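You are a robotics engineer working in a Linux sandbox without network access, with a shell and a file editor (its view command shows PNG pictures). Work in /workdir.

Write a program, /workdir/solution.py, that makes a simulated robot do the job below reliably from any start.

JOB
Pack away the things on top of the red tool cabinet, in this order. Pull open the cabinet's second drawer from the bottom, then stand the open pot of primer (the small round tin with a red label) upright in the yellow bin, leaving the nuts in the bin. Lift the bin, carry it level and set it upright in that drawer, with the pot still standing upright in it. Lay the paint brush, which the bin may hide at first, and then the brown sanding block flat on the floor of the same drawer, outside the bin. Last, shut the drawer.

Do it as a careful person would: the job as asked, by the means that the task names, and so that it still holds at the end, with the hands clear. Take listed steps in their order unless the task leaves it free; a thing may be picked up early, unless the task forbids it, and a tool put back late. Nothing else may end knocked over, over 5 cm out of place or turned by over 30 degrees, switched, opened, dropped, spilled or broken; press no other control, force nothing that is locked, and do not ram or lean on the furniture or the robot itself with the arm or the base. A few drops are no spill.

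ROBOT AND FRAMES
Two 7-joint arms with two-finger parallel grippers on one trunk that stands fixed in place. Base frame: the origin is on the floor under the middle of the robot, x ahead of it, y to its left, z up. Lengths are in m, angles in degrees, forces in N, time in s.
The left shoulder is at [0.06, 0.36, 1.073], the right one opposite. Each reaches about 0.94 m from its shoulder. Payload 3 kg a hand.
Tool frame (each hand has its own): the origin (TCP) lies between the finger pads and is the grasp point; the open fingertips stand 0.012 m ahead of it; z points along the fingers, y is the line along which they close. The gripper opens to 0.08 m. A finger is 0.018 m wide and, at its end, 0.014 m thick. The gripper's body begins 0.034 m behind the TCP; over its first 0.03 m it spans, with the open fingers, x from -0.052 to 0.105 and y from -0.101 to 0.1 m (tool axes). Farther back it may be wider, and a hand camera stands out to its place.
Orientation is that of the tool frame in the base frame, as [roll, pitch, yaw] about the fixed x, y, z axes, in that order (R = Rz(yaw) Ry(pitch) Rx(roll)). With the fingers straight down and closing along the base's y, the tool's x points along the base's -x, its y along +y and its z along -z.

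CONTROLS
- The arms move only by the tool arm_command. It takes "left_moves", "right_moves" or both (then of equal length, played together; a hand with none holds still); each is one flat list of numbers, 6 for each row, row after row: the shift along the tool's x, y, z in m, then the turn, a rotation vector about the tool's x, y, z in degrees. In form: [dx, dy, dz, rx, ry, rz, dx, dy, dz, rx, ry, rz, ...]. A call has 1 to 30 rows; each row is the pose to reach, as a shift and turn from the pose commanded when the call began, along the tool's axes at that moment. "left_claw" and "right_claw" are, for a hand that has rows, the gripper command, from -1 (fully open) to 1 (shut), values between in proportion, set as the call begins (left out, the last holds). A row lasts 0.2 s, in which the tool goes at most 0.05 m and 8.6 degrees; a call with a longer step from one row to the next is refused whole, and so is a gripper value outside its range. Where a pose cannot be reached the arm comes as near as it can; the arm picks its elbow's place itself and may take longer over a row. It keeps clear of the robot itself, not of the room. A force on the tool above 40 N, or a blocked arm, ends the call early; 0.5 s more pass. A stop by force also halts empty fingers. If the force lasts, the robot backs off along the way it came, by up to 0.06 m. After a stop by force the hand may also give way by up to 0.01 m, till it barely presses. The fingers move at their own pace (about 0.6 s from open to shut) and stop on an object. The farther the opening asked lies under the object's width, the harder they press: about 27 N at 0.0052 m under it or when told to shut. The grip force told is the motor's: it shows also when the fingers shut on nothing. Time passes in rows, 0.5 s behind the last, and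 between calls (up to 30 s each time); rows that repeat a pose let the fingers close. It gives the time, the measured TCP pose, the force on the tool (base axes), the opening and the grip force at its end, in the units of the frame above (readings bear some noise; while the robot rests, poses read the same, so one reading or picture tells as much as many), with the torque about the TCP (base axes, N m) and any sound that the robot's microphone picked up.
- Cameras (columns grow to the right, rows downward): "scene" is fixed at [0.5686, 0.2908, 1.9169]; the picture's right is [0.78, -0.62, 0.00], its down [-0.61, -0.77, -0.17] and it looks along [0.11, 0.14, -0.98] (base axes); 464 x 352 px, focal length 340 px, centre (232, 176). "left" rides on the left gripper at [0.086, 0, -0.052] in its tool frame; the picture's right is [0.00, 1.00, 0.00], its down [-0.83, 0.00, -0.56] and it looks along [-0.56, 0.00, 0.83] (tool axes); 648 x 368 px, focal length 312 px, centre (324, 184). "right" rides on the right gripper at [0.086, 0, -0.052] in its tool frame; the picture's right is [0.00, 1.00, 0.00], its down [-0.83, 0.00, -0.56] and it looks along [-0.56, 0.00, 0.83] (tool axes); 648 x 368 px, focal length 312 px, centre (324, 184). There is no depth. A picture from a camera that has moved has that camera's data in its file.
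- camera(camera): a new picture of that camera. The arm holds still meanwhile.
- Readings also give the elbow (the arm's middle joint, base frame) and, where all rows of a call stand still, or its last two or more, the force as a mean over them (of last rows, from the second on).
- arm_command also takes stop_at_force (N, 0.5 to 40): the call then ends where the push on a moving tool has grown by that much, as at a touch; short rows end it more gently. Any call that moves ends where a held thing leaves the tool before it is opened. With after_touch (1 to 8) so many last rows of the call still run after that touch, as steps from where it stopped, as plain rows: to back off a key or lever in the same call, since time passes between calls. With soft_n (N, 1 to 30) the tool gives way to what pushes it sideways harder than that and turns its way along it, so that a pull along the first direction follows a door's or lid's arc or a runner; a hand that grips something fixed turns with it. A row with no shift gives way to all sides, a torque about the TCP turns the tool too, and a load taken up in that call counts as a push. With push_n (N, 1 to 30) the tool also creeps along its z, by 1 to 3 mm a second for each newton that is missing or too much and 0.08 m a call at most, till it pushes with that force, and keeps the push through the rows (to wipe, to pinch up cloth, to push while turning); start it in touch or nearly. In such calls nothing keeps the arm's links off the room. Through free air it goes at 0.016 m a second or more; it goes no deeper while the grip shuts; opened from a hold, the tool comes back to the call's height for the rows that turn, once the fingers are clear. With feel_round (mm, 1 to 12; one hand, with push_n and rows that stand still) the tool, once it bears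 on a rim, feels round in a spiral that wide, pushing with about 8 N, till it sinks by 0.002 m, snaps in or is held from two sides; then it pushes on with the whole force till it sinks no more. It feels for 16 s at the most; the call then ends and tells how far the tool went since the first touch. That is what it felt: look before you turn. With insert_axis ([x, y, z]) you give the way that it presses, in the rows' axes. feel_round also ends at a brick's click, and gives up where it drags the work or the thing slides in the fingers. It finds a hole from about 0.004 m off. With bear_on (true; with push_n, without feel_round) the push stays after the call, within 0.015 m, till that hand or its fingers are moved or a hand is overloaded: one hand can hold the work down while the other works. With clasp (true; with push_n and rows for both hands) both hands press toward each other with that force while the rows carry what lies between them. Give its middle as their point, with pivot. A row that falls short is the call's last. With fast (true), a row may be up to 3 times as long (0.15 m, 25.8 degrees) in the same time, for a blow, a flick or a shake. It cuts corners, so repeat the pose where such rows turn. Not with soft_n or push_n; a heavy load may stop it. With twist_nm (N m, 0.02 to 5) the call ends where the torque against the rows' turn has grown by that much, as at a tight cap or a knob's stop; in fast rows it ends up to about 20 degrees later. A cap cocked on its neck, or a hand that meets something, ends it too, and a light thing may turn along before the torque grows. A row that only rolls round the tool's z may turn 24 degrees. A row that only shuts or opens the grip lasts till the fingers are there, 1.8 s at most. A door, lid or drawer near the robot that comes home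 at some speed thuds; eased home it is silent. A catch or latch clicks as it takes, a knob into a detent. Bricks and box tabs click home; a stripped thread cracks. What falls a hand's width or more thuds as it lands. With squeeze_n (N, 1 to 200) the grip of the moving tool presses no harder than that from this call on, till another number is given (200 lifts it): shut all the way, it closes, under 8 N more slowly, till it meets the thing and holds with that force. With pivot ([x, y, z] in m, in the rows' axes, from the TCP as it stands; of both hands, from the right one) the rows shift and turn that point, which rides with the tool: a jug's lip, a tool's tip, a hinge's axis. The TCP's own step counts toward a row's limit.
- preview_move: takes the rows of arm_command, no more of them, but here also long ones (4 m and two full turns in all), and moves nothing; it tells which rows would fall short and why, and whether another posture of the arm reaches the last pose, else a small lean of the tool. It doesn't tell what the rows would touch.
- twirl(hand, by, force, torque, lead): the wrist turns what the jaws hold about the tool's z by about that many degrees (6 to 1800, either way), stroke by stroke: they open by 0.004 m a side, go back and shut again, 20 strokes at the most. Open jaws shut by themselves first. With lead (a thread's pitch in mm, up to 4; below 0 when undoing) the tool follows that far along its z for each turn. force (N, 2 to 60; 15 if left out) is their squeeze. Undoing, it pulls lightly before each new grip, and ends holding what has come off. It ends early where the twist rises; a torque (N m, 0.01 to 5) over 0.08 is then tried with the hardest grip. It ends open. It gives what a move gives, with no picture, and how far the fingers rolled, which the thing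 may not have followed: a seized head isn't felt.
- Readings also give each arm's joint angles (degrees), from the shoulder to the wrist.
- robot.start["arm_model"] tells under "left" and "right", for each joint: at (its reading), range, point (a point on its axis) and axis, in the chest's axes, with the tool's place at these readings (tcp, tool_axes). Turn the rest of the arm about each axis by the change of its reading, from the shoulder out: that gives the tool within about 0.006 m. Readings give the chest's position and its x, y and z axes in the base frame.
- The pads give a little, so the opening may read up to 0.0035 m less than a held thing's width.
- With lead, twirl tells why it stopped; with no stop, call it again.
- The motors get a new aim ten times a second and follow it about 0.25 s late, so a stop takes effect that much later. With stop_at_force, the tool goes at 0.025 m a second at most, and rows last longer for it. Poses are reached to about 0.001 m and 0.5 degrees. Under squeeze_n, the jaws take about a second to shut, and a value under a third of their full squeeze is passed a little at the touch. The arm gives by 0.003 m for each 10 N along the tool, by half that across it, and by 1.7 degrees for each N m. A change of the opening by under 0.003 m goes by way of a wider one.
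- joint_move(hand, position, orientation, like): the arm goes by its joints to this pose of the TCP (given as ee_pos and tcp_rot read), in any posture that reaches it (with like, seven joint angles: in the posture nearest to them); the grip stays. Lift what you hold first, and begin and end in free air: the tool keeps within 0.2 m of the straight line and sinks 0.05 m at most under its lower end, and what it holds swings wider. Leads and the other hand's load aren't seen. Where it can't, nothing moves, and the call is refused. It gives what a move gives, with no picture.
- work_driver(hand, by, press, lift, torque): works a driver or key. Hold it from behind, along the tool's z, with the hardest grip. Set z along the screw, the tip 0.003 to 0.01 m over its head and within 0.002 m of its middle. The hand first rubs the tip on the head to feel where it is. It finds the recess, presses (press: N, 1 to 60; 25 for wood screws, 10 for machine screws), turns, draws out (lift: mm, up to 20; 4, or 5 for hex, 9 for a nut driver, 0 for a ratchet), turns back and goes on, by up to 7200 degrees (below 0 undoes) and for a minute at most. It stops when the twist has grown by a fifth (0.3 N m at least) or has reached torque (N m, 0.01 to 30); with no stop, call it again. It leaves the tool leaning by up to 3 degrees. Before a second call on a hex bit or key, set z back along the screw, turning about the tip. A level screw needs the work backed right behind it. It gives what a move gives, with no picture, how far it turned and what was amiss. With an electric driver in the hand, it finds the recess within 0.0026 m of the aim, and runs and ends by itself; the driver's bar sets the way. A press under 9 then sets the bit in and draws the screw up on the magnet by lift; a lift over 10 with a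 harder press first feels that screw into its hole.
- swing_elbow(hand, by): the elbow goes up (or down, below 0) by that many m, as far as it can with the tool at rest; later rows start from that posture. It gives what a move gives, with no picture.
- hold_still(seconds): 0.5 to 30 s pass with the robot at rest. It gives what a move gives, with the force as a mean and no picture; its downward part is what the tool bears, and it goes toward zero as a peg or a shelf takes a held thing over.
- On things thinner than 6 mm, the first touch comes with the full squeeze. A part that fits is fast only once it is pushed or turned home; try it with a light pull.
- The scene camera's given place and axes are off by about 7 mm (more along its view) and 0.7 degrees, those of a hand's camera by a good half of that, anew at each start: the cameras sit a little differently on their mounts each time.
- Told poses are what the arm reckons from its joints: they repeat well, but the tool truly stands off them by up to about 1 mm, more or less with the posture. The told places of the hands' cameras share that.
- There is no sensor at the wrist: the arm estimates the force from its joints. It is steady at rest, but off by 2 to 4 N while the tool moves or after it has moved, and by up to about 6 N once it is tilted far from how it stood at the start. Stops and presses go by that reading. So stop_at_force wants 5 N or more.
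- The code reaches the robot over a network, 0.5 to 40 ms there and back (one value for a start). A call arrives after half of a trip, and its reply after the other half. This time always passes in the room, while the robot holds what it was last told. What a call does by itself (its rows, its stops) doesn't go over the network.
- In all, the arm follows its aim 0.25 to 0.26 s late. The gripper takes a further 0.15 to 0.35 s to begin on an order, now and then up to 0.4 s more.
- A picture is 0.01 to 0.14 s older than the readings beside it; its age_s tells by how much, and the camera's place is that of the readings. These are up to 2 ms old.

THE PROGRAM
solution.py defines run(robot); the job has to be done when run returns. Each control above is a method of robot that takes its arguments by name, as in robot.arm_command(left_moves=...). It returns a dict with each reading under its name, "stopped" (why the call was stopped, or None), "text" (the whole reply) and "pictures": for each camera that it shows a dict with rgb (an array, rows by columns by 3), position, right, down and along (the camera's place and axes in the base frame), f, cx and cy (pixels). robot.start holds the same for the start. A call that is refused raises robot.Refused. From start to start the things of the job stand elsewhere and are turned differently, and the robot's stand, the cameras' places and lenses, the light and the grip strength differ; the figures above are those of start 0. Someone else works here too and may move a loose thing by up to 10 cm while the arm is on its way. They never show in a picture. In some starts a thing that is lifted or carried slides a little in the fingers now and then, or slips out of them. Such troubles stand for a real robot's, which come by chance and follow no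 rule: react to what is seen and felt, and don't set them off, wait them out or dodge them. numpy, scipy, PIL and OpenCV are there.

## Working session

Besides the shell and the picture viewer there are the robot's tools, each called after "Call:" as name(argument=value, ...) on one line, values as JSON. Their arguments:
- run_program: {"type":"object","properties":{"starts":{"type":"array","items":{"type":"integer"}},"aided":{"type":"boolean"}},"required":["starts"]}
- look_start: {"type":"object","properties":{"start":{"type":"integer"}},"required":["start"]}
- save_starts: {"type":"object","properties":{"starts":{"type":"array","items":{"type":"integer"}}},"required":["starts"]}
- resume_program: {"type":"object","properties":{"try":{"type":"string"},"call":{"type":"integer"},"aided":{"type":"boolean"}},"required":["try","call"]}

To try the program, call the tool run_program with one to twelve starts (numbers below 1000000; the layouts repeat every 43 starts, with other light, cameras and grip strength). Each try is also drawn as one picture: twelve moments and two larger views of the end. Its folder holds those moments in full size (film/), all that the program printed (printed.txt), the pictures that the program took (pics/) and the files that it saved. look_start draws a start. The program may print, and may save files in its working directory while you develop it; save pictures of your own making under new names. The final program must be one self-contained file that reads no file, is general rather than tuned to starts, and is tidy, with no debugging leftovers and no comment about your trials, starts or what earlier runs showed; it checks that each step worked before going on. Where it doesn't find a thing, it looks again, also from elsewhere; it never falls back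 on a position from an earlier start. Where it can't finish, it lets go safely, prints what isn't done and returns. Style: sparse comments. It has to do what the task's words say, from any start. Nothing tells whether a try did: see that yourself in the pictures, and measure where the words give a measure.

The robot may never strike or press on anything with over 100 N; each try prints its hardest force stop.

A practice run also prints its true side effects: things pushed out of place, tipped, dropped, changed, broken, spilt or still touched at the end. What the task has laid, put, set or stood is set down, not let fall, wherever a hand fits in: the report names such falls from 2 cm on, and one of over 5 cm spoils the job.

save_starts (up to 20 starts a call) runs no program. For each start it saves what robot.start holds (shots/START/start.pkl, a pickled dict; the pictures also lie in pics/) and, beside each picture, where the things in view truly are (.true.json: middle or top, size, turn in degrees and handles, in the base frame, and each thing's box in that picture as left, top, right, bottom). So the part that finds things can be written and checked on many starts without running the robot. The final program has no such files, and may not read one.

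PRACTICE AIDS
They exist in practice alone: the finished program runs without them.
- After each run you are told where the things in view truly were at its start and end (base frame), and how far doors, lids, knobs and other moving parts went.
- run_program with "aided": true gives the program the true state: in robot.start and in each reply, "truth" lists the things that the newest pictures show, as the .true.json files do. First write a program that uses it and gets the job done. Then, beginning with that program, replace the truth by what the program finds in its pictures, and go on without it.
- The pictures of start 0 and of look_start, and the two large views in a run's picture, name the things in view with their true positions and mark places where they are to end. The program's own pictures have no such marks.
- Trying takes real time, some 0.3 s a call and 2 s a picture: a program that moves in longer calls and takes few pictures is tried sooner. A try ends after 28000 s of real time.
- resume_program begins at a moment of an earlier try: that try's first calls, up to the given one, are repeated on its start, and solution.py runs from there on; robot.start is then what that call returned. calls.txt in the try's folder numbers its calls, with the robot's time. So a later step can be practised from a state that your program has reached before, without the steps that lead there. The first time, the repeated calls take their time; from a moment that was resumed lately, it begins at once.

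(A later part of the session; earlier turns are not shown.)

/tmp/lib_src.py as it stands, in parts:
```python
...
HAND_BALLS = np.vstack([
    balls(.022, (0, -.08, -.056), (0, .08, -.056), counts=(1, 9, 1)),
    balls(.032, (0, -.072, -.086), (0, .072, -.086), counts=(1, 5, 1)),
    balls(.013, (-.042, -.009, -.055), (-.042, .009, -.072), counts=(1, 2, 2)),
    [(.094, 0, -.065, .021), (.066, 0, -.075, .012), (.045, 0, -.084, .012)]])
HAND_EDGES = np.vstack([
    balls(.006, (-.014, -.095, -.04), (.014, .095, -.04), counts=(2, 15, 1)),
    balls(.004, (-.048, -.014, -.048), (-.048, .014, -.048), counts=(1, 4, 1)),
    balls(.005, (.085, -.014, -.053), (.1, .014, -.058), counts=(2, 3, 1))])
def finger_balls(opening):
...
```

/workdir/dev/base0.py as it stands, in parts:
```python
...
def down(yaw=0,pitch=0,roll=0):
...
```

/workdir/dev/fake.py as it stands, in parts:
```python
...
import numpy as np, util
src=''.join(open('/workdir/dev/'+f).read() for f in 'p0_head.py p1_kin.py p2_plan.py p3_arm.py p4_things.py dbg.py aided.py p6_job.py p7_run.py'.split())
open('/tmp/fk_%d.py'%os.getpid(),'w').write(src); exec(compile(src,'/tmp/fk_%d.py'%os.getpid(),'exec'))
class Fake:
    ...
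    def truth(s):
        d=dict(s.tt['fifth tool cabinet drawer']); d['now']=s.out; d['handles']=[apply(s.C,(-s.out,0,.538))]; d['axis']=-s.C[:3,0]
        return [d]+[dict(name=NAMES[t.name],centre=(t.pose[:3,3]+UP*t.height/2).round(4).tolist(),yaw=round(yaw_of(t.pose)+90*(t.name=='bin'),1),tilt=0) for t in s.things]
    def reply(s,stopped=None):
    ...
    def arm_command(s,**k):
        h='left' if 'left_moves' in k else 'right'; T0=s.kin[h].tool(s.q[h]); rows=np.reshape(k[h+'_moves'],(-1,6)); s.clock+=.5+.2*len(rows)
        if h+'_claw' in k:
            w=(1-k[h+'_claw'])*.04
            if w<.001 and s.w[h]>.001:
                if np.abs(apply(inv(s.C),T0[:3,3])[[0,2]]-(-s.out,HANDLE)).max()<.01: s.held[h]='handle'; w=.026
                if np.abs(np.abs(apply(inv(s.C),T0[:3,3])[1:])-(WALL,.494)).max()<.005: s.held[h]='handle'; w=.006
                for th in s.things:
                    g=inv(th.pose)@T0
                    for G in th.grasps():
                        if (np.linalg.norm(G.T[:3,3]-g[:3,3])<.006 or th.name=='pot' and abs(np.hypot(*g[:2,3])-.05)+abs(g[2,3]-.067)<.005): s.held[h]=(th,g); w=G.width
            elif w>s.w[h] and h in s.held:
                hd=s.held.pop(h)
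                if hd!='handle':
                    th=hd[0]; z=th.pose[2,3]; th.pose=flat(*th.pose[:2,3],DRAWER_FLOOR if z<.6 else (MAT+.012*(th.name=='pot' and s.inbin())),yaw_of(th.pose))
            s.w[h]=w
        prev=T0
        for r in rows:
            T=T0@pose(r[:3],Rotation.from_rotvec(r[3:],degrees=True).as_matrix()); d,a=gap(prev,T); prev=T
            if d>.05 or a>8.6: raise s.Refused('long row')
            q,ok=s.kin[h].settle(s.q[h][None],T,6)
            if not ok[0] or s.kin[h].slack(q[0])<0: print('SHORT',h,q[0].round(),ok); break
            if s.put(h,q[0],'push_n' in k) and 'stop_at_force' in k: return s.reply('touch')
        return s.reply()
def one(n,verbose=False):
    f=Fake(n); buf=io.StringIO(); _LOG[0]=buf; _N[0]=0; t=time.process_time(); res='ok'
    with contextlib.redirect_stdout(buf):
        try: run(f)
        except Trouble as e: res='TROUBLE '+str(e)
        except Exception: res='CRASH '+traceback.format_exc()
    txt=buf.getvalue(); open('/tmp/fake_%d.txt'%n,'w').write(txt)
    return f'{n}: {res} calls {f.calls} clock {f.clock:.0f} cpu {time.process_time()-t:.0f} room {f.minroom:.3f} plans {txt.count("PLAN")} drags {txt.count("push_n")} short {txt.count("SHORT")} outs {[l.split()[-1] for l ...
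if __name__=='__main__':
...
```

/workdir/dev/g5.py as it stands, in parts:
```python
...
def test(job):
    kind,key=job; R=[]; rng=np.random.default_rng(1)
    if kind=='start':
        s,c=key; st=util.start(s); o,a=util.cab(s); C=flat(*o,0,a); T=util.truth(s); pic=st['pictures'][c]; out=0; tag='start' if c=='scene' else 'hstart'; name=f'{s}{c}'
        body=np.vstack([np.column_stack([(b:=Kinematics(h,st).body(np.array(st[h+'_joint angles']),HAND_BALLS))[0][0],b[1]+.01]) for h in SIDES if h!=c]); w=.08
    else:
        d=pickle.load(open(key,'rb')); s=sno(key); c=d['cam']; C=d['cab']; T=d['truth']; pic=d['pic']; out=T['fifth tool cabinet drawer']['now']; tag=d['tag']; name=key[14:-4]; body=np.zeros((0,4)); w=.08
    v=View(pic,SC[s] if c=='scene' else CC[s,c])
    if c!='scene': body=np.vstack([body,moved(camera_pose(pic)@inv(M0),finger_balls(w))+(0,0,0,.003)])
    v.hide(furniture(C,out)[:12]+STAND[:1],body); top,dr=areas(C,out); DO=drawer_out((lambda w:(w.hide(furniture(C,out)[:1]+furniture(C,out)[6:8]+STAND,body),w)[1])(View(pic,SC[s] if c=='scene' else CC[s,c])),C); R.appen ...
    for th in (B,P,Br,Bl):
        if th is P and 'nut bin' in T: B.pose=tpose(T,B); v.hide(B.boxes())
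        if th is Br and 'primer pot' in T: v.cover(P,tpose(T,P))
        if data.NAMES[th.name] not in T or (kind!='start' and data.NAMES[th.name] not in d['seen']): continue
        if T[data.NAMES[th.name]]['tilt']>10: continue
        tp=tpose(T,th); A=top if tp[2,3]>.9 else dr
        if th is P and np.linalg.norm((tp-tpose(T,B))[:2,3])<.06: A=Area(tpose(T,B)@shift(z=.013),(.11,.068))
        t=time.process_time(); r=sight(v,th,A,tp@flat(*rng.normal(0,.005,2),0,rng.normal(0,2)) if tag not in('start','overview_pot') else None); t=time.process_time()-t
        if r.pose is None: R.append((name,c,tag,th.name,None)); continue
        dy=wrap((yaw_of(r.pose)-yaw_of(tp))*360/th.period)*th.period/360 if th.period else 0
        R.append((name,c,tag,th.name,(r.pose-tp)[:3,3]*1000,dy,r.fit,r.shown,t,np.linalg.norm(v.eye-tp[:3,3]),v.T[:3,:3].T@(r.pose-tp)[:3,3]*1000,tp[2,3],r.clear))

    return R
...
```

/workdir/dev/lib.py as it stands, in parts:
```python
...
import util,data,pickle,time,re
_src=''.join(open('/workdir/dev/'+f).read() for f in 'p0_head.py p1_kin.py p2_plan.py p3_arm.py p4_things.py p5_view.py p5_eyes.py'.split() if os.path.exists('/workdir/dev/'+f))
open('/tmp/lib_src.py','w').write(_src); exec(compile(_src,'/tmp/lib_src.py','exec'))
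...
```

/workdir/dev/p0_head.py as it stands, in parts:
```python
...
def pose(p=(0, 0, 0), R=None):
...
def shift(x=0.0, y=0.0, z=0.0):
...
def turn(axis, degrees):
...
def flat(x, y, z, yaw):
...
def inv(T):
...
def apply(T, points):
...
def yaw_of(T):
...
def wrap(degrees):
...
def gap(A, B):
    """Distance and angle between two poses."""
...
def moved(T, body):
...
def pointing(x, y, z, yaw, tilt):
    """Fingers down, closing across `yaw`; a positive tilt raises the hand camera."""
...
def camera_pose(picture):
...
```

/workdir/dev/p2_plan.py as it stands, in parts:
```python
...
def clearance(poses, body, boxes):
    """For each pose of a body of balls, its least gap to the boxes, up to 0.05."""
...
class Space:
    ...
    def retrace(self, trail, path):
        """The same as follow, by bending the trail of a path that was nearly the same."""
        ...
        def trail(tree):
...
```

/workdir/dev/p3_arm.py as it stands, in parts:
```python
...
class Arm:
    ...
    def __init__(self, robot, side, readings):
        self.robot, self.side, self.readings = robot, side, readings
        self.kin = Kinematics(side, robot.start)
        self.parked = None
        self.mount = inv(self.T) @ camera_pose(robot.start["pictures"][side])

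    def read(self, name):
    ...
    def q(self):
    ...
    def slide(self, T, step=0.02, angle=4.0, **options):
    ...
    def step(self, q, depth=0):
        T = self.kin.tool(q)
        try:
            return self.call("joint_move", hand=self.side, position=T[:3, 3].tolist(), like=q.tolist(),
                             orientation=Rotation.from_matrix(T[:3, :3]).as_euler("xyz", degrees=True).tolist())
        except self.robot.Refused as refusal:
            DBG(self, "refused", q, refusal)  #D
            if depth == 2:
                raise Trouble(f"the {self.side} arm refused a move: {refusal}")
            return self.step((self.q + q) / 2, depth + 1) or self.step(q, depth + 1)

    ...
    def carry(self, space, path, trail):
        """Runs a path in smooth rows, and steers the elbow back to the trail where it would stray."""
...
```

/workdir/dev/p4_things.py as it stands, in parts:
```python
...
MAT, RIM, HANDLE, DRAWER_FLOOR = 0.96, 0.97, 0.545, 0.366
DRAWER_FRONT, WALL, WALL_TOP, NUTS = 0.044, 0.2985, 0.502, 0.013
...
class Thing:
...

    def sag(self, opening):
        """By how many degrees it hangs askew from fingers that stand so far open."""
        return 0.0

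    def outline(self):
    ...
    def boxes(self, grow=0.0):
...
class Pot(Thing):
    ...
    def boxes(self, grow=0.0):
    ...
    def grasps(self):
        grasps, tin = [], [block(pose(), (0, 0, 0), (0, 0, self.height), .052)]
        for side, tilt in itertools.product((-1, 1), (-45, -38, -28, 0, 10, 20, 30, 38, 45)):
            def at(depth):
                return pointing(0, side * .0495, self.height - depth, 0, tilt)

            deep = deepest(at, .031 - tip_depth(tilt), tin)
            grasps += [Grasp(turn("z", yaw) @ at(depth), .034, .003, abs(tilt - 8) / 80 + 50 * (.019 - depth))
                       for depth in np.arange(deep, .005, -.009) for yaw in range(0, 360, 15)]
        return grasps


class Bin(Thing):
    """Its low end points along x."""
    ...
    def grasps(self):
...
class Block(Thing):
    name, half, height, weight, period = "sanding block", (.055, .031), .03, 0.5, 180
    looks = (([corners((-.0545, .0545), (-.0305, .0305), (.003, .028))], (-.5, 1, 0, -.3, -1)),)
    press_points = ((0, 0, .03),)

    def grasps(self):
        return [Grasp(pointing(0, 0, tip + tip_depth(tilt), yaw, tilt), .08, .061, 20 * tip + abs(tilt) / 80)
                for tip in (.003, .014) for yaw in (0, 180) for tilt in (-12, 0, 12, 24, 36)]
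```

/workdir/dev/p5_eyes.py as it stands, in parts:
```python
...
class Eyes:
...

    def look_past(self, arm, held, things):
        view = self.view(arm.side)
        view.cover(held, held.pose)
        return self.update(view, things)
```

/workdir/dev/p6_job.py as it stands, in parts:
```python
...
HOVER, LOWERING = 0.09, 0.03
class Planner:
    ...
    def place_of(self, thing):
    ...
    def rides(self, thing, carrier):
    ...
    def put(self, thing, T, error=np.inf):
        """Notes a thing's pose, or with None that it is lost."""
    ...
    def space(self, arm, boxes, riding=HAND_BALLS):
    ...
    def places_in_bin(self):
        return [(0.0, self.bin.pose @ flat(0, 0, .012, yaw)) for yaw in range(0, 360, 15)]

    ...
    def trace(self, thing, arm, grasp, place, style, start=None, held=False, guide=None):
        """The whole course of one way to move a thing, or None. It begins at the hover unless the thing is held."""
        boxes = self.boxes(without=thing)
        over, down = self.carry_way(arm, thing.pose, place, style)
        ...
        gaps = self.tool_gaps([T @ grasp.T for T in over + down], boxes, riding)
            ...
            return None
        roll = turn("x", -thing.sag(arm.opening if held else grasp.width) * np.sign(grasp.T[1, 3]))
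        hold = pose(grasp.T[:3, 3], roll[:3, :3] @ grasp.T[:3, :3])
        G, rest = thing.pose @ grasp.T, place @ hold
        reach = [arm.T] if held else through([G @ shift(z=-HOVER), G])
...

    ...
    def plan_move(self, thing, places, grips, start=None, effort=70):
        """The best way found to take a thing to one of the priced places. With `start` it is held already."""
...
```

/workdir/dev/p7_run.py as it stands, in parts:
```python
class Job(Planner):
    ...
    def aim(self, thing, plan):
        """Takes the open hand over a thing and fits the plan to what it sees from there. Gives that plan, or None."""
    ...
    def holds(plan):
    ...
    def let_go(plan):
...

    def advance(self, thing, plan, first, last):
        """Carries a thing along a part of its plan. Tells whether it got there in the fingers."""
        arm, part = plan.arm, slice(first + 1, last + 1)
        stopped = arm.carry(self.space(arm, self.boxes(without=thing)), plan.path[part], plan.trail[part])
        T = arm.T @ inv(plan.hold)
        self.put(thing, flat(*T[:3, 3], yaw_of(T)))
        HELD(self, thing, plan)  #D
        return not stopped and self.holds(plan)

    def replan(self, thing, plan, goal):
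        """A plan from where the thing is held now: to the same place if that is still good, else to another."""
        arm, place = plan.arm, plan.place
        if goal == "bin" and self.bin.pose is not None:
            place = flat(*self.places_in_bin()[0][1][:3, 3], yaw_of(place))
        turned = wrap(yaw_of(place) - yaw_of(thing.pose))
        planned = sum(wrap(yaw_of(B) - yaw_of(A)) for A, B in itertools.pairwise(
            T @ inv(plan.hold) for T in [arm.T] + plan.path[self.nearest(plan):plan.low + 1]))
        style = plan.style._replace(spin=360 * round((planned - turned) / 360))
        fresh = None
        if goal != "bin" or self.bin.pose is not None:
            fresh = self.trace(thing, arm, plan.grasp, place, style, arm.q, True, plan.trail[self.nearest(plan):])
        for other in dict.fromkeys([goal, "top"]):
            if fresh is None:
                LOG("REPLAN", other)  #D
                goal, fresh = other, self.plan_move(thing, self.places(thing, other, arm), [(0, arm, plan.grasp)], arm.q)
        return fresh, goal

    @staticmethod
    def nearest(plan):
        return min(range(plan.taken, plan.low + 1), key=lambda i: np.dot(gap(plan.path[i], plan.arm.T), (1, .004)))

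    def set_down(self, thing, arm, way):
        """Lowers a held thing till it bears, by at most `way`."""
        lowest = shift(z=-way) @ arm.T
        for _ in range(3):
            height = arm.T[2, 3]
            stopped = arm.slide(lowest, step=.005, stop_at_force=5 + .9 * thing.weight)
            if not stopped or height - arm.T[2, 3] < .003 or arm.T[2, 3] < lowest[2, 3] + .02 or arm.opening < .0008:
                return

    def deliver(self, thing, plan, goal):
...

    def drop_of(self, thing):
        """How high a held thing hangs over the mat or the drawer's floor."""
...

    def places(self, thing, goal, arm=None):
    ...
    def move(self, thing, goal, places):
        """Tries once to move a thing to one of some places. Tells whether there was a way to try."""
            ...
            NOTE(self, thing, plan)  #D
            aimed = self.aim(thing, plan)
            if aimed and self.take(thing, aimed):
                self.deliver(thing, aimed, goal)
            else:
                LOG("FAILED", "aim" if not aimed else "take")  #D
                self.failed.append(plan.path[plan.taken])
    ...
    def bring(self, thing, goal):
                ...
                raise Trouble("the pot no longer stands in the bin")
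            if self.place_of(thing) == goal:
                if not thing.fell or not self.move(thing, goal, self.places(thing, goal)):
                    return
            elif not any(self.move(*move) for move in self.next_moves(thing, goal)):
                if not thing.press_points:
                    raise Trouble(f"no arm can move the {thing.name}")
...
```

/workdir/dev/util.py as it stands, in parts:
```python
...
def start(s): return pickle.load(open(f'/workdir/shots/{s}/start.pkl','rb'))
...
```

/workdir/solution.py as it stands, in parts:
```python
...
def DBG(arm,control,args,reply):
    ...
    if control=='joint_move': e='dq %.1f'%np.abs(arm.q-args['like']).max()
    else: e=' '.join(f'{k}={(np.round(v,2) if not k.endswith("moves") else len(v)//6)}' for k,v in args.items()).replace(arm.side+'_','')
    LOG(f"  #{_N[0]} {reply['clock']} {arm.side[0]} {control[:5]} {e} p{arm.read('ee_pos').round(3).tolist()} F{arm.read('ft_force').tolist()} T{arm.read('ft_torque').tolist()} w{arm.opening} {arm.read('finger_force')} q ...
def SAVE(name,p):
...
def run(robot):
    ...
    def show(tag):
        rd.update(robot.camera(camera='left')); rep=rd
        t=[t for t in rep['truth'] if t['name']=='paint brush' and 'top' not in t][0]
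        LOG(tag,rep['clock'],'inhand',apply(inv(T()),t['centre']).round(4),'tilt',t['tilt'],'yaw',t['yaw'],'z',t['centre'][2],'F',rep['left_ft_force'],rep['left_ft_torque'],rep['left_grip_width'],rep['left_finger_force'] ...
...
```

```bash
cd /workdir/dev; python - <<'EOF'
s=open('p7_run.py').read()
a=s.index('    def advance(self'); b=s.index('    def drop_of')
s=s[:a]+'''    def advance(self, thing, plan, first, last):
        """Carries a thing along a part of its plan. Tells whether it got there in the fingers."""
        arm, part = plan.arm, slice(first + 1, last + 1)
        stopped = arm.carry(self.space(arm, self.boxes(without=thing)), plan.path[part], plan.trail[part])
        T = arm.T @ inv(plan.hold)
        self.put(thing, flat(*T[:3, 3], yaw_of(T)))
        HELD(self, thing, plan, "advance")  #D
        return not stopped and self.holds(plan)

    def levelled(self, thing, plan):
        """The plan with the hand rolled against the sag that the load has turned out to have."""
        hold = thing.hold(plan.grasp, plan.arm.opening)
        path = [T if i <= plan.taken else T @ inv(plan.hold) @ hold for i, T in enumerate(plan.path)]
        result = self.space(plan.arm, self.boxes(without=thing)).retrace(plan.trail, path)
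        return plan._replace(hold=hold, path=path, trail=result[1]) if result else plan

    def look_ahead(self, thing, plan):
        """Looks whether anything about the place of a held thing has been moved."""
        on_top = plan.place[2, 3] > MAT - .1
        near = [t for t in self.things if t is not thing and not self.rides(t, thing)
                and t.pose is not None and (t.pose[2, 3] > MAT - .1) == on_top]
        for camera in ("scene", plan.arm.side) if near else ():
            self.eyes.look_past(camera, thing, near)

    def replan(self, thing, plan, goal):
        """A plan from where a thing is held: to the same place if that is still good, else to another."""
        arm, place, fresh = plan.arm, plan.place, None
        if goal == "bin":
            place = None if self.bin.pose is None else flat(*apply(self.bin.pose, (0, 0, NUTS)), yaw_of(place))
        if place is not None:
            fresh = self.trace(thing, arm, plan.grasp, place, plan.style._replace(spin=0), arm.q, True,
                               plan.trail[plan.over:])
        for other in dict.fromkeys([goal, "top"]):
            if fresh is None:
                LOG("REPLAN", other)  #D
                goal = other
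                fresh = self.plan_move(thing, self.places(thing, goal, arm), [(0, arm, plan.grasp)], arm.q)
        return fresh, goal

    @staticmethod
    def set_down(thing, arm, height):
        """Lowers a thing that hangs about so high till it bears."""
        resting = shift(z=-height) @ arm.T
        for _ in range(3):
            before = arm.T[2, 3]
            stopped = arm.slide(shift(z=-.012) @ resting, step=.005, stop_at_force=5 + .9 * thing.weight)
            if not stopped or arm.T[2, 3] < resting[2, 3] + .008 or arm.T[2, 3] > before - .003:
                return

    def deliver(self, thing, plan, goal):
        """Lifts a gripped thing, carries it over its place, looks at that once more and sets it down."""
        arm, first, arrived = plan.arm, plan.taken + 1, False
        arm.slide(plan.path[first], step=.005, angle=1.5)
        HELD(self, thing, plan, "lifted")  #D
        plan = self.levelled(thing, plan)
        for _ in range(4):
            if self.holds(plan):
                self.advance(thing, plan, first, plan.over)
            if not self.holds(plan):
                break
            self.look_ahead(thing, plan)
            fresh, goal = self.replan(thing, plan, goal)
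            if fresh is None:
                break
            plan, first = fresh, 0
            if gap(plan.path[plan.over], arm.T)[0] < .025 and (arrived := self.advance(thing, plan, 0, plan.low)):
                break
        if self.holds(plan):
            self.set_down(thing, arm, LOWERING if arrived else self.drop_of(thing))
            HELD(self, thing, plan, "down")  #D
        thing.fell = not self.holds(plan)
        if arrived and not thing.fell:
            self.put(thing, plan.place, .006)
        else:
            self.put(thing, shift(z=-self.drop_of(thing)) @ thing.pose)
        self.let_go(plan)

'''+s[b:]
s=s.replace('''            aimed = self.aim(thing, plan)
            if aimed and''','''            try:
                aimed = self.aim(thing, plan)
            except Trouble:
                aimed = None
            if aimed and''')
s=s.replace('''            if self.place_of(thing) == goal:
                if not thing.fell or not self.move(thing, goal, self.places(thing, goal)):
                    return
''','''            if self.place_of(thing) == goal:
                fell, thing.fell = thing.fell, False
                if not fell or not self.move(thing, goal, self.places(thing, goal)):
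                    return
''')
open('p7_run.py','w').write(s)
s=open('p4_things.py').read()
s=s.replace('''    def sag(self, opening):
        """By how many degrees it hangs askew from fingers that stand so far open."""
        return 0.0
''','''    def hold(self, grasp, opening):
        """The tool's pose on the thing while that is carried level, the fingers standing so far open."""
        return grasp.T
''')
s=s.replace('''    def sag(self, opening):
        return float(np.clip(3.5 + 2000 * (opening - .003), 3.5, 11))
''','''    def hold(self, grasp, opening):
        """Held by a wall it sags, and more so the wider its weight pries the fingers."""
        sag = np.clip(3.5 + 2000 * (opening - .003), 3.5, 11) * np.sign(grasp.T[1, 3])
        return pose(grasp.T[:3, 3], (turn("x", -sag) @ grasp.T)[:3, :3])
''')
open('p4_things.py','w').write(s)
s=open('p6_job.py').read()
s=s.replace('''        roll = turn("x", -thing.sag(arm.opening if held else grasp.width) * np.sign(grasp.T[1, 3]))
        hold = pose(grasp.T[:3, 3], roll[:3, :3] @ grasp.T[:3, :3])
''','''        hold = thing.hold(grasp, arm.opening if held else grasp.width)
''')
s=s.replace('flat(0, 0, .012, yaw)','flat(0, 0, NUTS, yaw)')
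open('p6_job.py','w').write(s)
s=open('p5_eyes.py').read()
s=s.replace('''    def look_past(self, arm, held, things):
        view = self.view(arm.side)''','''    def look_past(self, camera, held, things):
        view = self.view(camera)''')
open('p5_eyes.py','w').write(s)
EOF
cat > dbg.py <<'EOF'


import pickle as _pk, time as _tm
_N=[0]; _LOG=[None]; _TR={}; _LAST={}
NAMES={'pot':'primer pot','bin':'nut bin','brush':'paint brush','sanding block':'sanding block'}
def LOG(*a):
    if _LOG[0] is None: _LOG[0]=open('log.txt','w',buffering=1)
    print(*a,file=_LOG[0])
def DBG(arm,control,args,reply):
    if control=='refused': LOG('   REFUSED',arm.side,np.round(args,1),reply); return
    _N[0]+=1
    if control=='joint_move': e='dq %.1f'%np.abs(arm.q-args['like']).max()
    else: e=' '.join(f'{k}={(np.round(v,2) if not k.endswith("moves") else len(v)//6)}' for k,v in args.items()).replace(arm.side+'_','')
    st=(reply['stopped'] or '').split(';')[0].replace('stopped in ','STOP ').replace('the force on the tool changed by as much as was asked','touch').replace(f' ({arm.side} hand)','')
    LOG(f"  #{_N[0]} {reply['clock']} {arm.side[0]} {control[:5]} {e} p{arm.read('ee_pos').round(3).tolist()} F{arm.read('ft_force').tolist()} T{arm.read('ft_torque').tolist()} w{arm.opening} {arm.read('finger_force')} q{arm.q.round().astype(int).tolist()}",st, *[l for l in reply['text'].split('\n') if 'heard' in l or 'short' in l])
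def TRUTH(rep):
    _LAST['seen']=set()
    for t in rep.get('truth') or []:
        if 'top' not in t: _TR[t['name']]=t; _LAST['seen'].add(t['name'])
def TPOSE(th):
    t=_TR[NAMES[th.name]]
    return flat(*t['centre'][:2],t['centre'][2]-th.height/2,t['yaw']-90*(th.name=='bin'))
def SHOT(eyes,cam):
    j=eyes.job; rep=j.robot.camera(camera=cam); _N[0]+=1; TRUTH(rep); _LAST['cam']=cam; pic=rep['pictures'][cam]
    d=dict(pic=pic,cam=cam,truth=dict(_TR),seen=_LAST['seen'],rd={k:v for k,v in j.readings.items() if k not in('pictures','truth')},cab=j.cabinet,belief={t.name:(t.pose,t.error) for t in j.things},out=j.out,corr=eyes.corrections.get(cam))
    _pk.dump(d,open('d%03d_%s.pkl'%(_N[0],cam),'wb'))
    if cam!='scene' and cam not in eyes.corrections:
        arm=[a for a in j.arms if a.side==cam][0]; LOG('MOUNT',cam,(inv(arm.T)@camera_pose(pic))[:3,3].round(4),arm.mount[:3,3].round(4))
    return pic
def TCAB():
    t=_TR['fifth tool cabinet drawer']; ax=np.array(t['axis']); h=np.array(t['handles'][0])-ax*t['now']
    return flat(h[0],h[1],0,np.round(np.degrees(np.arctan2(-ax[1],-ax[0]))))
def CAB(eyes,tag,sides):
    C=eyes.job.cabinet; e=''
    if 'fifth tool cabinet drawer' in _TR: D=inv(TCAB())@C; e='err %s %.2f'%((D[:2,3]*1000).round(1),yaw_of(D))
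    LOG('CAB',tag,C[:2,3].round(3),'%.1f'%yaw_of(C),sides.round(2),e)
def SIGHT(th,found):
    _LAST.setdefault('s',{}).setdefault(th.name,[]).extend('%s%.2f/%.2f%s'%('n' if n=='near' else 'd',s.fit,s.shown,'/%.2f'%s.clear if th.name=='pot' else '') for n,s in found if s.pose is not None)
def CHECK(eyes,view,things,seen):
    out=[]
    for th in things:
        e=''
        if th.pose is None: e='LOST'
        elif NAMES[th.name] in _LAST['seen']:
            D=th.pose-TPOSE(th); a=(wrap((yaw_of(th.pose)-yaw_of(TPOSE(th)))*360/th.period)*th.period/360) if th.period else 0; d=np.linalg.norm(D[:2,3])*1000
            e='%.0fmm %.0fd'%(d,a)+(' WRONG' if d>15 or abs(a)>8 or abs(D[2,3])>.02 else '')+(' TILT%d'%_TR[NAMES[th.name]]['tilt'] if _TR[NAMES[th.name]]['tilt']>3 else '')
        else: e=str(th.pose[:3,3].round(3).tolist())+'%.0f'%yaw_of(th.pose)
        out.append(f"{th.name[-5:]}{'+' if th in seen else '-'} {' '.join(_LAST.get('s',{}).get(th.name,[]))} {e}")
    _LAST['s']={}
    LOG('SEE #%d'%_N[0],_LAST['cam'][0],' | '.join(out))
def OUT(job,seen):
    LOG('OUT belief %.3f seen %s true %s'%(job.out,None if seen is None else round(seen,3),_TR.get('fifth tool cabinet drawer',{}).get('now')))
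def HELD(job,th,plan,tag):
    if not job.robot.start.get('truth'): return
    TRUTH(job.robot.camera(camera=plan.arm.side)); _N[0]+=1; t=_TR.get(NAMES[th.name])
    if t: LOG('HELD',tag,th.name,t['centre'],'tilt',t['tilt'],'slid',((apply(inv(plan.arm.T),t['centre'])-apply(inv(plan.grasp.T),(0,0,th.height/2)))*1000).round(),'w',plan.arm.opening,'pot tilt',_TR.get('primer pot',{}).get('tilt'))
def NOTE(job,thing,plan):
    g=plan.grasp.T; P=inv(job.cabinet)@plan.place
    LOG('PLAN',thing.name,plan.arm.side,'cost %.2f'%plan.cost,'grasp',g[:3,3].round(3),'tilt %.0f'%np.degrees(np.arcsin(g[2,0])),'place',P[:3,3].round(3),'%.0f'%yaw_of(P),tuple(float(v) for v in plan.style),len(plan.path),'cpu %.0f'%_tm.process_time())
_N[0]=1
EOF
cat > aided.py <<'EOF'
class Eyes:
    def __init__(s,job): s.job=job
    def get(s): TRUTH(s.job.robot.camera(camera='scene'))
    def find_cabinet(s): s.get(); s.job.cabinet=TCAB(); return True
    def measure_cabinet(s,arm): s.survey(); return True
    def align_scene(s): pass
    def drawer(s):
        s.get(); o=_TR['fifth tool cabinet drawer']['now']; return o-.006 if o>.06 else None
    def see(s,things):
        s.get()
        for th in sorted(things,key=lambda t:t.name!='bin'):
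            T=TPOSE(th)
            if th.name=='pot' and th.pose is not None: T=flat(*T[:3,3],yaw_of(th.pose))
            s.job.put(th,T,.001)
        return list(things)
    def survey(s,camera='scene'): return s.see(s.job.things)
    def inspect(s,arm,th): return th in s.see([th])
    def look_past(s,c,held,things): return s.see(things)
def HELD(*a): pass
EOF
cat > mk.sh <<'EOF'
cd /workdir/dev
P="p0_head.py p1_kin.py p2_plan.py p3_arm.py p4_things.py p5_view.py p5_eyes.py p6_job.py p7_run.py"
if [ "$1" = final ]; then cat $P | grep -v '  #D$' > ../solution.py; else cat $P dbg.py > ../solution.py; fi
python -m py_compile ../solution.py && wc -l ../solution.py
EOF
python - <<'EOF'
s=open('/workdir/dev/fake.py').read()
s=s.replace("p4_things.py dbg.py aided.py p6_job.py p7_run.py","p4_things.py p6_job.py p7_run.py dbg.py aided.py")
s=s.replace("abs(np.hypot(*g[:2,3])-.05)+abs(g[2,3]-.067)<.005","abs(np.hypot(*g[:2,3])-.05)<.004 and .05<g[2,3]<.072")
s=s.replace("    txt=buf.getvalue();","    txt=buf.getvalue(); res=res if 'Stopped' not in txt else txt[txt.index('Stopped'):][:90];")
s=s.replace('''outs {[l.split()[-1] for l in txt.splitlines() if l.startswith("SURVEY")][2:3]}''','''outs {[l.split()[2] for l in txt.splitlines() if l.startswith("OUT")]} replans {txt.count("REPLAN")} failed {txt.count("FAILED")} depth {[l.split("]")[0].split()[-1] for l in txt.splitlines() if l.startswith(("PLAN pot","PLAN bin"))]}''')
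s=s.replace('''plans {txt.count("PLAN")}''','''plans {txt.count("PLAN ")-txt.count("REPLAN")}''')
open('/workdir/dev/fake.py','w').write(s)
EOF
python - <<'EOF'
import sys; sys.path.insert(0,'/workdir/dev')
from lib import *
for th in (Pot(),Bin()):
    t=time.time(); g=th.grasps(); print(len(g),time.time()-t, sorted({(round(np.degrees(np.arcsin(x.T[2,0]))),round(th.height-x.T[2,3],3)) for x in g}))
EOF
timeout 500 python fake.py 0 8
```

```text
672 0.0368046760559082 [(-45, np.float64(0.008)), (-38, np.float64(0.012)), (-28, np.float64(0.007)), (-28, np.float64(0.016)), (0, np.float64(0.01)), (0, np.float64(0.019)), (10, np.float64(0.009)), (10, np.float64(0.018)), (20, np.float64(0.008)), (20, np.float64(0.017)), (30, np.float64(0.007)), (30, np.float64(0.016)), (38, np.float64(0.012)), (45, np.float64(0.008))]
20 0.018358707427978516 [(-10, np.float64(0.022)), (0, np.float64(0.023)), (10, np.float64(0.022)), (20, np.float64(0.02)), (28, np.float64(0.011))]
0: ok calls 245 clock 319 cpu 53 room -0.005 plans 5 drags 0 short 0 outs ['0.160', '0.369', '0.000'] replans 0 failed 0 depth ['0.058', '0.065', '0.102'] end 0.000
8: ok calls 269 clock 353 cpu 57 room 0.003 plans 4 drags 0 short 0 outs ['0.120', '0.354', '0.220', '0.000'] replans 0 failed 0 depth ['0.065', '0.102'] end 0.000
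```

```bash
cd /workdir/dev; grep -E "^PLAN" /tmp/fake_8.txt /tmp/fake_0.txt | cut -c1-170; python - <<'EOF'
import sys; sys.path.insert(0,'/workdir/dev')
from lib import *
b=Bin(); b.pose=pose(); p=Pot()
for g in p.grasps():
    if abs(g.T[0,3]-.0495)<1e-4:
        G=shift(z=.013)@g.T
        print(round(np.degrees(np.arcsin(g.T[2,0]))),round(p.height-g.T[2,3],3),'price %.2f'%g.price,[ (clearance(turn('z',a)@G,np.vstack([HAND_BALLS,HAND_EDGES]),b.boxes()).round(3)[0].item()) for a in (-30,-15,0,15,30,180)], clearance(G,finger_balls(.028),b.boxes()).round(3))
EOF
```

```text
/tmp/fake_8.txt:PLAN pot right cost 1.15 grasp [0.048 0.013 0.065] tilt 10 place [0.152 0.    0.973] 60 (0.16, 0.1, 0.0, 0.0) 28 cpu 13
/tmp/fake_8.txt:PLAN bin right cost 0.73 grasp [0.    0.07  0.102] tilt -0 place [-0.157 -0.19   0.366] 0 (0.04, 0.02, 0.0, 0.15) 43 cpu 19
/tmp/fake_8.txt:PLAN brush right cost 2.21 grasp [-0.075  0.     0.015] tilt -12 place [-0.217  0.09   0.366] 120 (0.04, 0.02, 0.0, 0.0) 50 cpu 23
/tmp/fake_8.txt:PLAN sanding block left cost 0.88 grasp [0.    0.    0.015] tilt -0 place [-0.127  0.15   0.366] 90 (0.04, 0.02, 0.0, 0.0) 45 cpu 49
/tmp/fake_0.txt:PLAN pot left cost 2.00 grasp [ 0.013 -0.048  0.058] tilt -28 place [0.29 0.09 0.96] 176 (0.06, 0.02, 0.0, 0.0) 25 cpu 9
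/tmp/fake_0.txt:PLAN pot left cost 1.17 grasp [0.043 0.025 0.065] tilt 10 place [0.127 0.025 0.973] -109 (0.16, 0.02, 0.0, 0.0) 23 cpu 13
/tmp/fake_0.txt:PLAN bin left cost 0.62 grasp [ 0.    -0.07   0.102] tilt -0 place [-0.165 -0.19   0.366] 180 (0.04, 0.02, 0.0, 0.0) 44 cpu 14
/tmp/fake_0.txt:PLAN brush left cost 1.29 grasp [0.035 0.    0.015] tilt 12 place [-0.165  0.01   0.366] 180 (0.04, 0.02, 0.0, 0.0) 51 cpu 33
/tmp/fake_0.txt:PLAN sanding block left cost 0.97 grasp [0.    0.    0.017] tilt 12 place [-0.165  0.13   0.366] 90 (0.04, 0.02, 0.0, 0.0) 45 cpu 49
-45 0.008 price 1.20 [-0.023, -0.025, -0.016, -0.017, -0.023, -0.029] [0.027]
-38 0.012 price 0.92 [-0.022, -0.021, -0.009, -0.015, -0.022, -0.028] [0.025]
-28 0.016 price 0.59 [-0.022, -0.013, -0.008, -0.01, -0.022, -0.027] [0.024]
-28 0.007 price 1.04 [-0.018, -0.012, -0.003, -0.01, -0.022, -0.018] [0.028]
0 0.019 price 0.10 [-0.019, 0.006, -0.0, -0.012, -0.019, -0.023] [0.025]
0 0.01 price 0.55 [-0.013, 0.012, 0.004, -0.004, -0.013, -0.014] [0.028]
10 0.018 price 0.09 [-0.01, 0.008, 0.003, -0.009, -0.022, -0.022] [0.025]
10 0.009 price 0.54 [-0.009, 0.016, 0.004, -0.009, -0.013, -0.013] [0.028]
20 0.017 price 0.27 [-0.003, 0.004, -0.009, -0.016, -0.024, -0.024] [0.025]
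20 0.008 price 0.72 [-0.003, 0.005, -0.004, -0.016, -0.016, -0.015] [0.028]
30 0.016 price 0.42 [-0.004, -0.004, -0.016, -0.016, -0.023, -0.028] [0.024]
30 0.007 price 0.87 [0.003, -0.004, -0.016, -0.016, -0.019, -0.019] [0.028]
38 0.012 price 0.72 [-0.011, -0.011, -0.012, -0.021, -0.022, -0.028] [0.025]
45 0.008 price 1.00 [-0.017, -0.017, -0.016, -0.025, -0.023, -0.029] [0.027]
-45 0.008 price 1.20 [-0.023, -0.017, -0.016, -0.025, -0.023, -0.029] [0.027]
-38 0.012 price 0.92 [-0.022, -0.015, -0.009, -0.021, -0.022, -0.028] [0.025]
-28 0.016 price 0.59 [-0.022, -0.01, -0.008, -0.013, -0.022, -0.027] [0.024]
-28 0.007 price 1.04 [-0.022, -0.01, -0.003, -0.012, -0.018, -0.018] [0.028]
0 0.019 price 0.10 [-0.019, -0.012, -0.0, 0.006, -0.019, -0.023] [0.025]
0 0.01 price 0.55 [-0.013, -0.004, 0.004, 0.012, -0.013, -0.014] [0.028]
10 0.018 price 0.09 [-0.022, -0.009, 0.003, 0.008, -0.01, -0.022] [0.025]
10 0.009 price 0.54 [-0.013, -0.009, 0.004, 0.016, -0.009, -0.013] [0.028]
20 0.017 price 0.27 [-0.024, -0.016, -0.009, 0.004, -0.003, -0.024] [0.025]
20 0.008 price 0.72 [-0.016, -0.016, -0.004, 0.005, -0.003, -0.015] [0.028]
30 0.016 price 0.42 [-0.023, -0.016, -0.016, -0.004, -0.004, -0.028] [0.024]
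30 0.007 price 0.87 [-0.019, -0.016, -0.016, -0.004, 0.003, -0.019] [0.028]
38 0.012 price 0.72 [-0.022, -0.021, -0.012, -0.011, -0.011, -0.028] [0.025]
45 0.008 price 1.00 [-0.023, -0.025, -0.016, -0.017, -0.017, -0.029] [0.027]
```

```bash
cd /workdir/dev; python - <<'EOF'
import sys; sys.path.insert(0,'/workdir/dev')
from lib import *
b=Bin(); b.pose=pose(); p=Pot()
A=np.arange(-25,1,5)
print(A)
for tilt in (0,5,10,15):
  for d in (.018,.014,.01):
    G=shift(z=.013)@turn('z',-90)@pointing(0,.0495,.074-d,0,tilt)
    print(tilt,d,[round(1000*max(clearance(turn('z',s*a)@G,np.vstack([HAND_BALLS,HAND_EDGES]),b.boxes())[0] for s in (1,-1))) for a in A])
EOF
```

```text
[-25 -20 -15 -10  -5   0]
0 0.018 [-9, 2, 7, 7, 4, 0]
0 0.014 [-8, 2, 10, 8, 5, 2]
0 0.01 [-7, 3, 12, 10, 8, 4]
5 0.018 [-4, 7, 7, 5, 3, 0]
5 0.014 [-4, 7, 9, 8, 6, 4]
5 0.01 [-3, 8, 12, 11, 9, 7]
10 0.018 [0, 8, 8, 7, 5, 3]
10 0.014 [0, 11, 11, 10, 8, 4]
10 0.01 [0, 11, 15, 12, 8, 4]
15 0.018 [4, 12, 8, 4, 0, -4]
15 0.014 [4, 14, 9, 5, 1, -2]
15 0.01 [4, 15, 11, 7, 3, 0]
```

```bash
cd /workdir/dev; python - <<'EOF'
def sub(f,a,b):
    s=open(f).read(); assert s.count(a)==1,(f,a,s.count(a)); open(f,'w').write(s.replace(a,b))
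sub('p4_things.py','(-45, -38, -28, 0, 10, 20, 30, 38, 45)','(-45, -38, -28, 0, 8, 15, 22, 30, 38, 45)')
sub('p4_things.py','abs(tilt - 8) / 80 + 50','abs(tilt - 10) / 80 + 50')
sub('p4_things.py','for depth in np.arange(deep, .005, -.009) for yaw in range(0, 360, 15)]','for depth in np.arange(deep, .0075, -.008) for yaw in range(0, 360, 20)]')
sub('p6_job.py','flat(0, 0, NUTS, yaw)) for yaw in range(0, 360, 15)]','flat(0, 0, NUTS, yaw)) for yaw in range(0, 360, 10)]')
sub('p7_run.py','''            place = None if self.bin.pose is None else flat(*apply(self.bin.pose, (0, 0, NUTS)), yaw_of(place))
''','''            place = min((T for _, T in self.places(thing, goal)), key=lambda T: gap(T, plan.place)[1], default=None)
''')
EOF
bash mk.sh; (timeout 3000 python fake.py > /tmp/fake_all.txt 2>&1 &) ; sleep 1; echo started
```

```text
1916 ../solution.py
started
```

Call:
run_program(starts=[0,8], aided=true)

```text
start 0: the program ran to its end; ended at 466 s after 281 calls; force stops 0; side effects: none; picture: runs/026_start0/film.png
truly, at the start (base frame, m): fifth tool cabinet drawer middle [0.682, 0.399, 0.433], slid to 0.0 (shut 0.0, open 0.375); primer pot middle [0.947, 0.402, 0.997], turned -55.0 degrees; nut bin top [0.643, 0.395, 0.964], turned 41.0 degrees; nut bin middle [0.643, 0.395, 1.022], turned 41.0 degrees; paint brush middle [0.793, 0.643, 0.968], turned -46.0 degrees; sanding block middle [0.561, 0.606, 0.975], turned 178.0 degrees; nut middle [0.629, 0.475, 0.968], turned -98.0 degrees
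truly, at the end (base frame, m): fifth tool cabinet drawer middle [0.682, 0.399, 0.433], slid to -0.0 (shut 0.0, open 0.375); sanding block middle [0.63, 0.527, 0.381], turned 134.0 degrees
truly, parts that move: fifth tool cabinet drawer slides from 0 (shut) to 375 (open) mm: 0 at the start, 0 to 366.5 on the way, -0 at the end; top tool cabinet drawer slides from 0 (shut) to 375 (open) mm: 0 at the start, 0 to 0 on the way, 0 at the end; second tool cabinet drawer slides from 0 (shut) to 375 (open) mm: 0 at the start, 0 to 0 on the way, 0 at the end; third tool cabinet drawer slides from 0 (shut) to 375 (open) mm: 0 at the start, 0 to 0 on the way, 0 at the end; fourth tool cabinet drawer slides from 0 (shut) to 375 (open) mm: 0 at the start, 0 to 0 on the way, 0 at the end; bottom tool cabinet drawer slides from 0 (shut) to 375 (open) mm: 0 at the start, 0 to 0 on the way, 0 at the end
All things are packed away and the drawer is shut.

start 8: the program ran to its end; ended at 467 s after 287 calls; force stops 0; side effects: none; picture: runs/026_start8/film.png
truly, at the start (base frame, m): fifth tool cabinet drawer middle [0.665, -0.1, 0.433], slid to 0.0 (shut 0.0, open 0.375); primer pot middle [0.877, -0.331, 0.997], turned -147.0 degrees; nut bin top [0.66, -0.1, 0.964], turned -180.0 degrees; nut bin middle [0.66, -0.1, 1.022], turned -180.0 degrees; paint brush middle [0.892, -0.108, 0.968], turned 56.0 degrees; sanding block middle [0.736, 0.17, 0.975], turned 95.0 degrees; nut middle [0.657, -0.092, 0.968], turned 42.0 degrees; nut middle [0.617, -0.038, 0.968], turned 30.0 degrees; nut middle [0.699, -0.08, 0.968], turned 14.0 degrees; nut middle [0.66, -0.048, 0.968], turned 1.0 degrees; nut middle [0.707, -0.051, 0.968], turned 51.0 degrees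; top tool cabinet drawer middle [0.671, -0.1, 0.872], slid to 0.0 (shut 0.0, open 0.375)
truly, at the end (base frame, m): fifth tool cabinet drawer middle [0.665, -0.1, 0.433], slid to -0.0 (shut 0.0, open 0.375); paint brush middle [0.647, -0.008, 0.374], turned 122.0 degrees; sanding block middle [0.741, 0.051, 0.381], turned 90.0 degrees
truly, parts that move: fifth tool cabinet drawer slides from 0 (shut) to 375 (open) mm: 0 at the start, 0 to 349.7 on the way, -0 at the end; top tool cabinet drawer slides from 0 (shut) to 375 (open) mm: 0 at the start, 0 to 0 on the way, 0 at the end; second tool cabinet drawer slides from 0 (shut) to 375 (open) mm: 0 at the start, 0 to 0 on the way, 0 at the end; third tool cabinet drawer slides from 0 (shut) to 375 (open) mm: 0 at the start, 0 to 0 on the way, 0 at the end; fourth tool cabinet drawer slides from 0 (shut) to 375 (open) mm: 0 at the start, 0 to 0 on the way, 0 at the end; bottom tool cabinet drawer slides from 0 (shut) to 375 (open) mm: 0 at the start, 0 to 0 on the way, 0 at the end; right steel cupboard door turns from 0 (shut) to 105 (open) degrees: 0 at the start, 0 to 0 on the way, 0 at the end
All things are packed away and the drawer is shut.
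```

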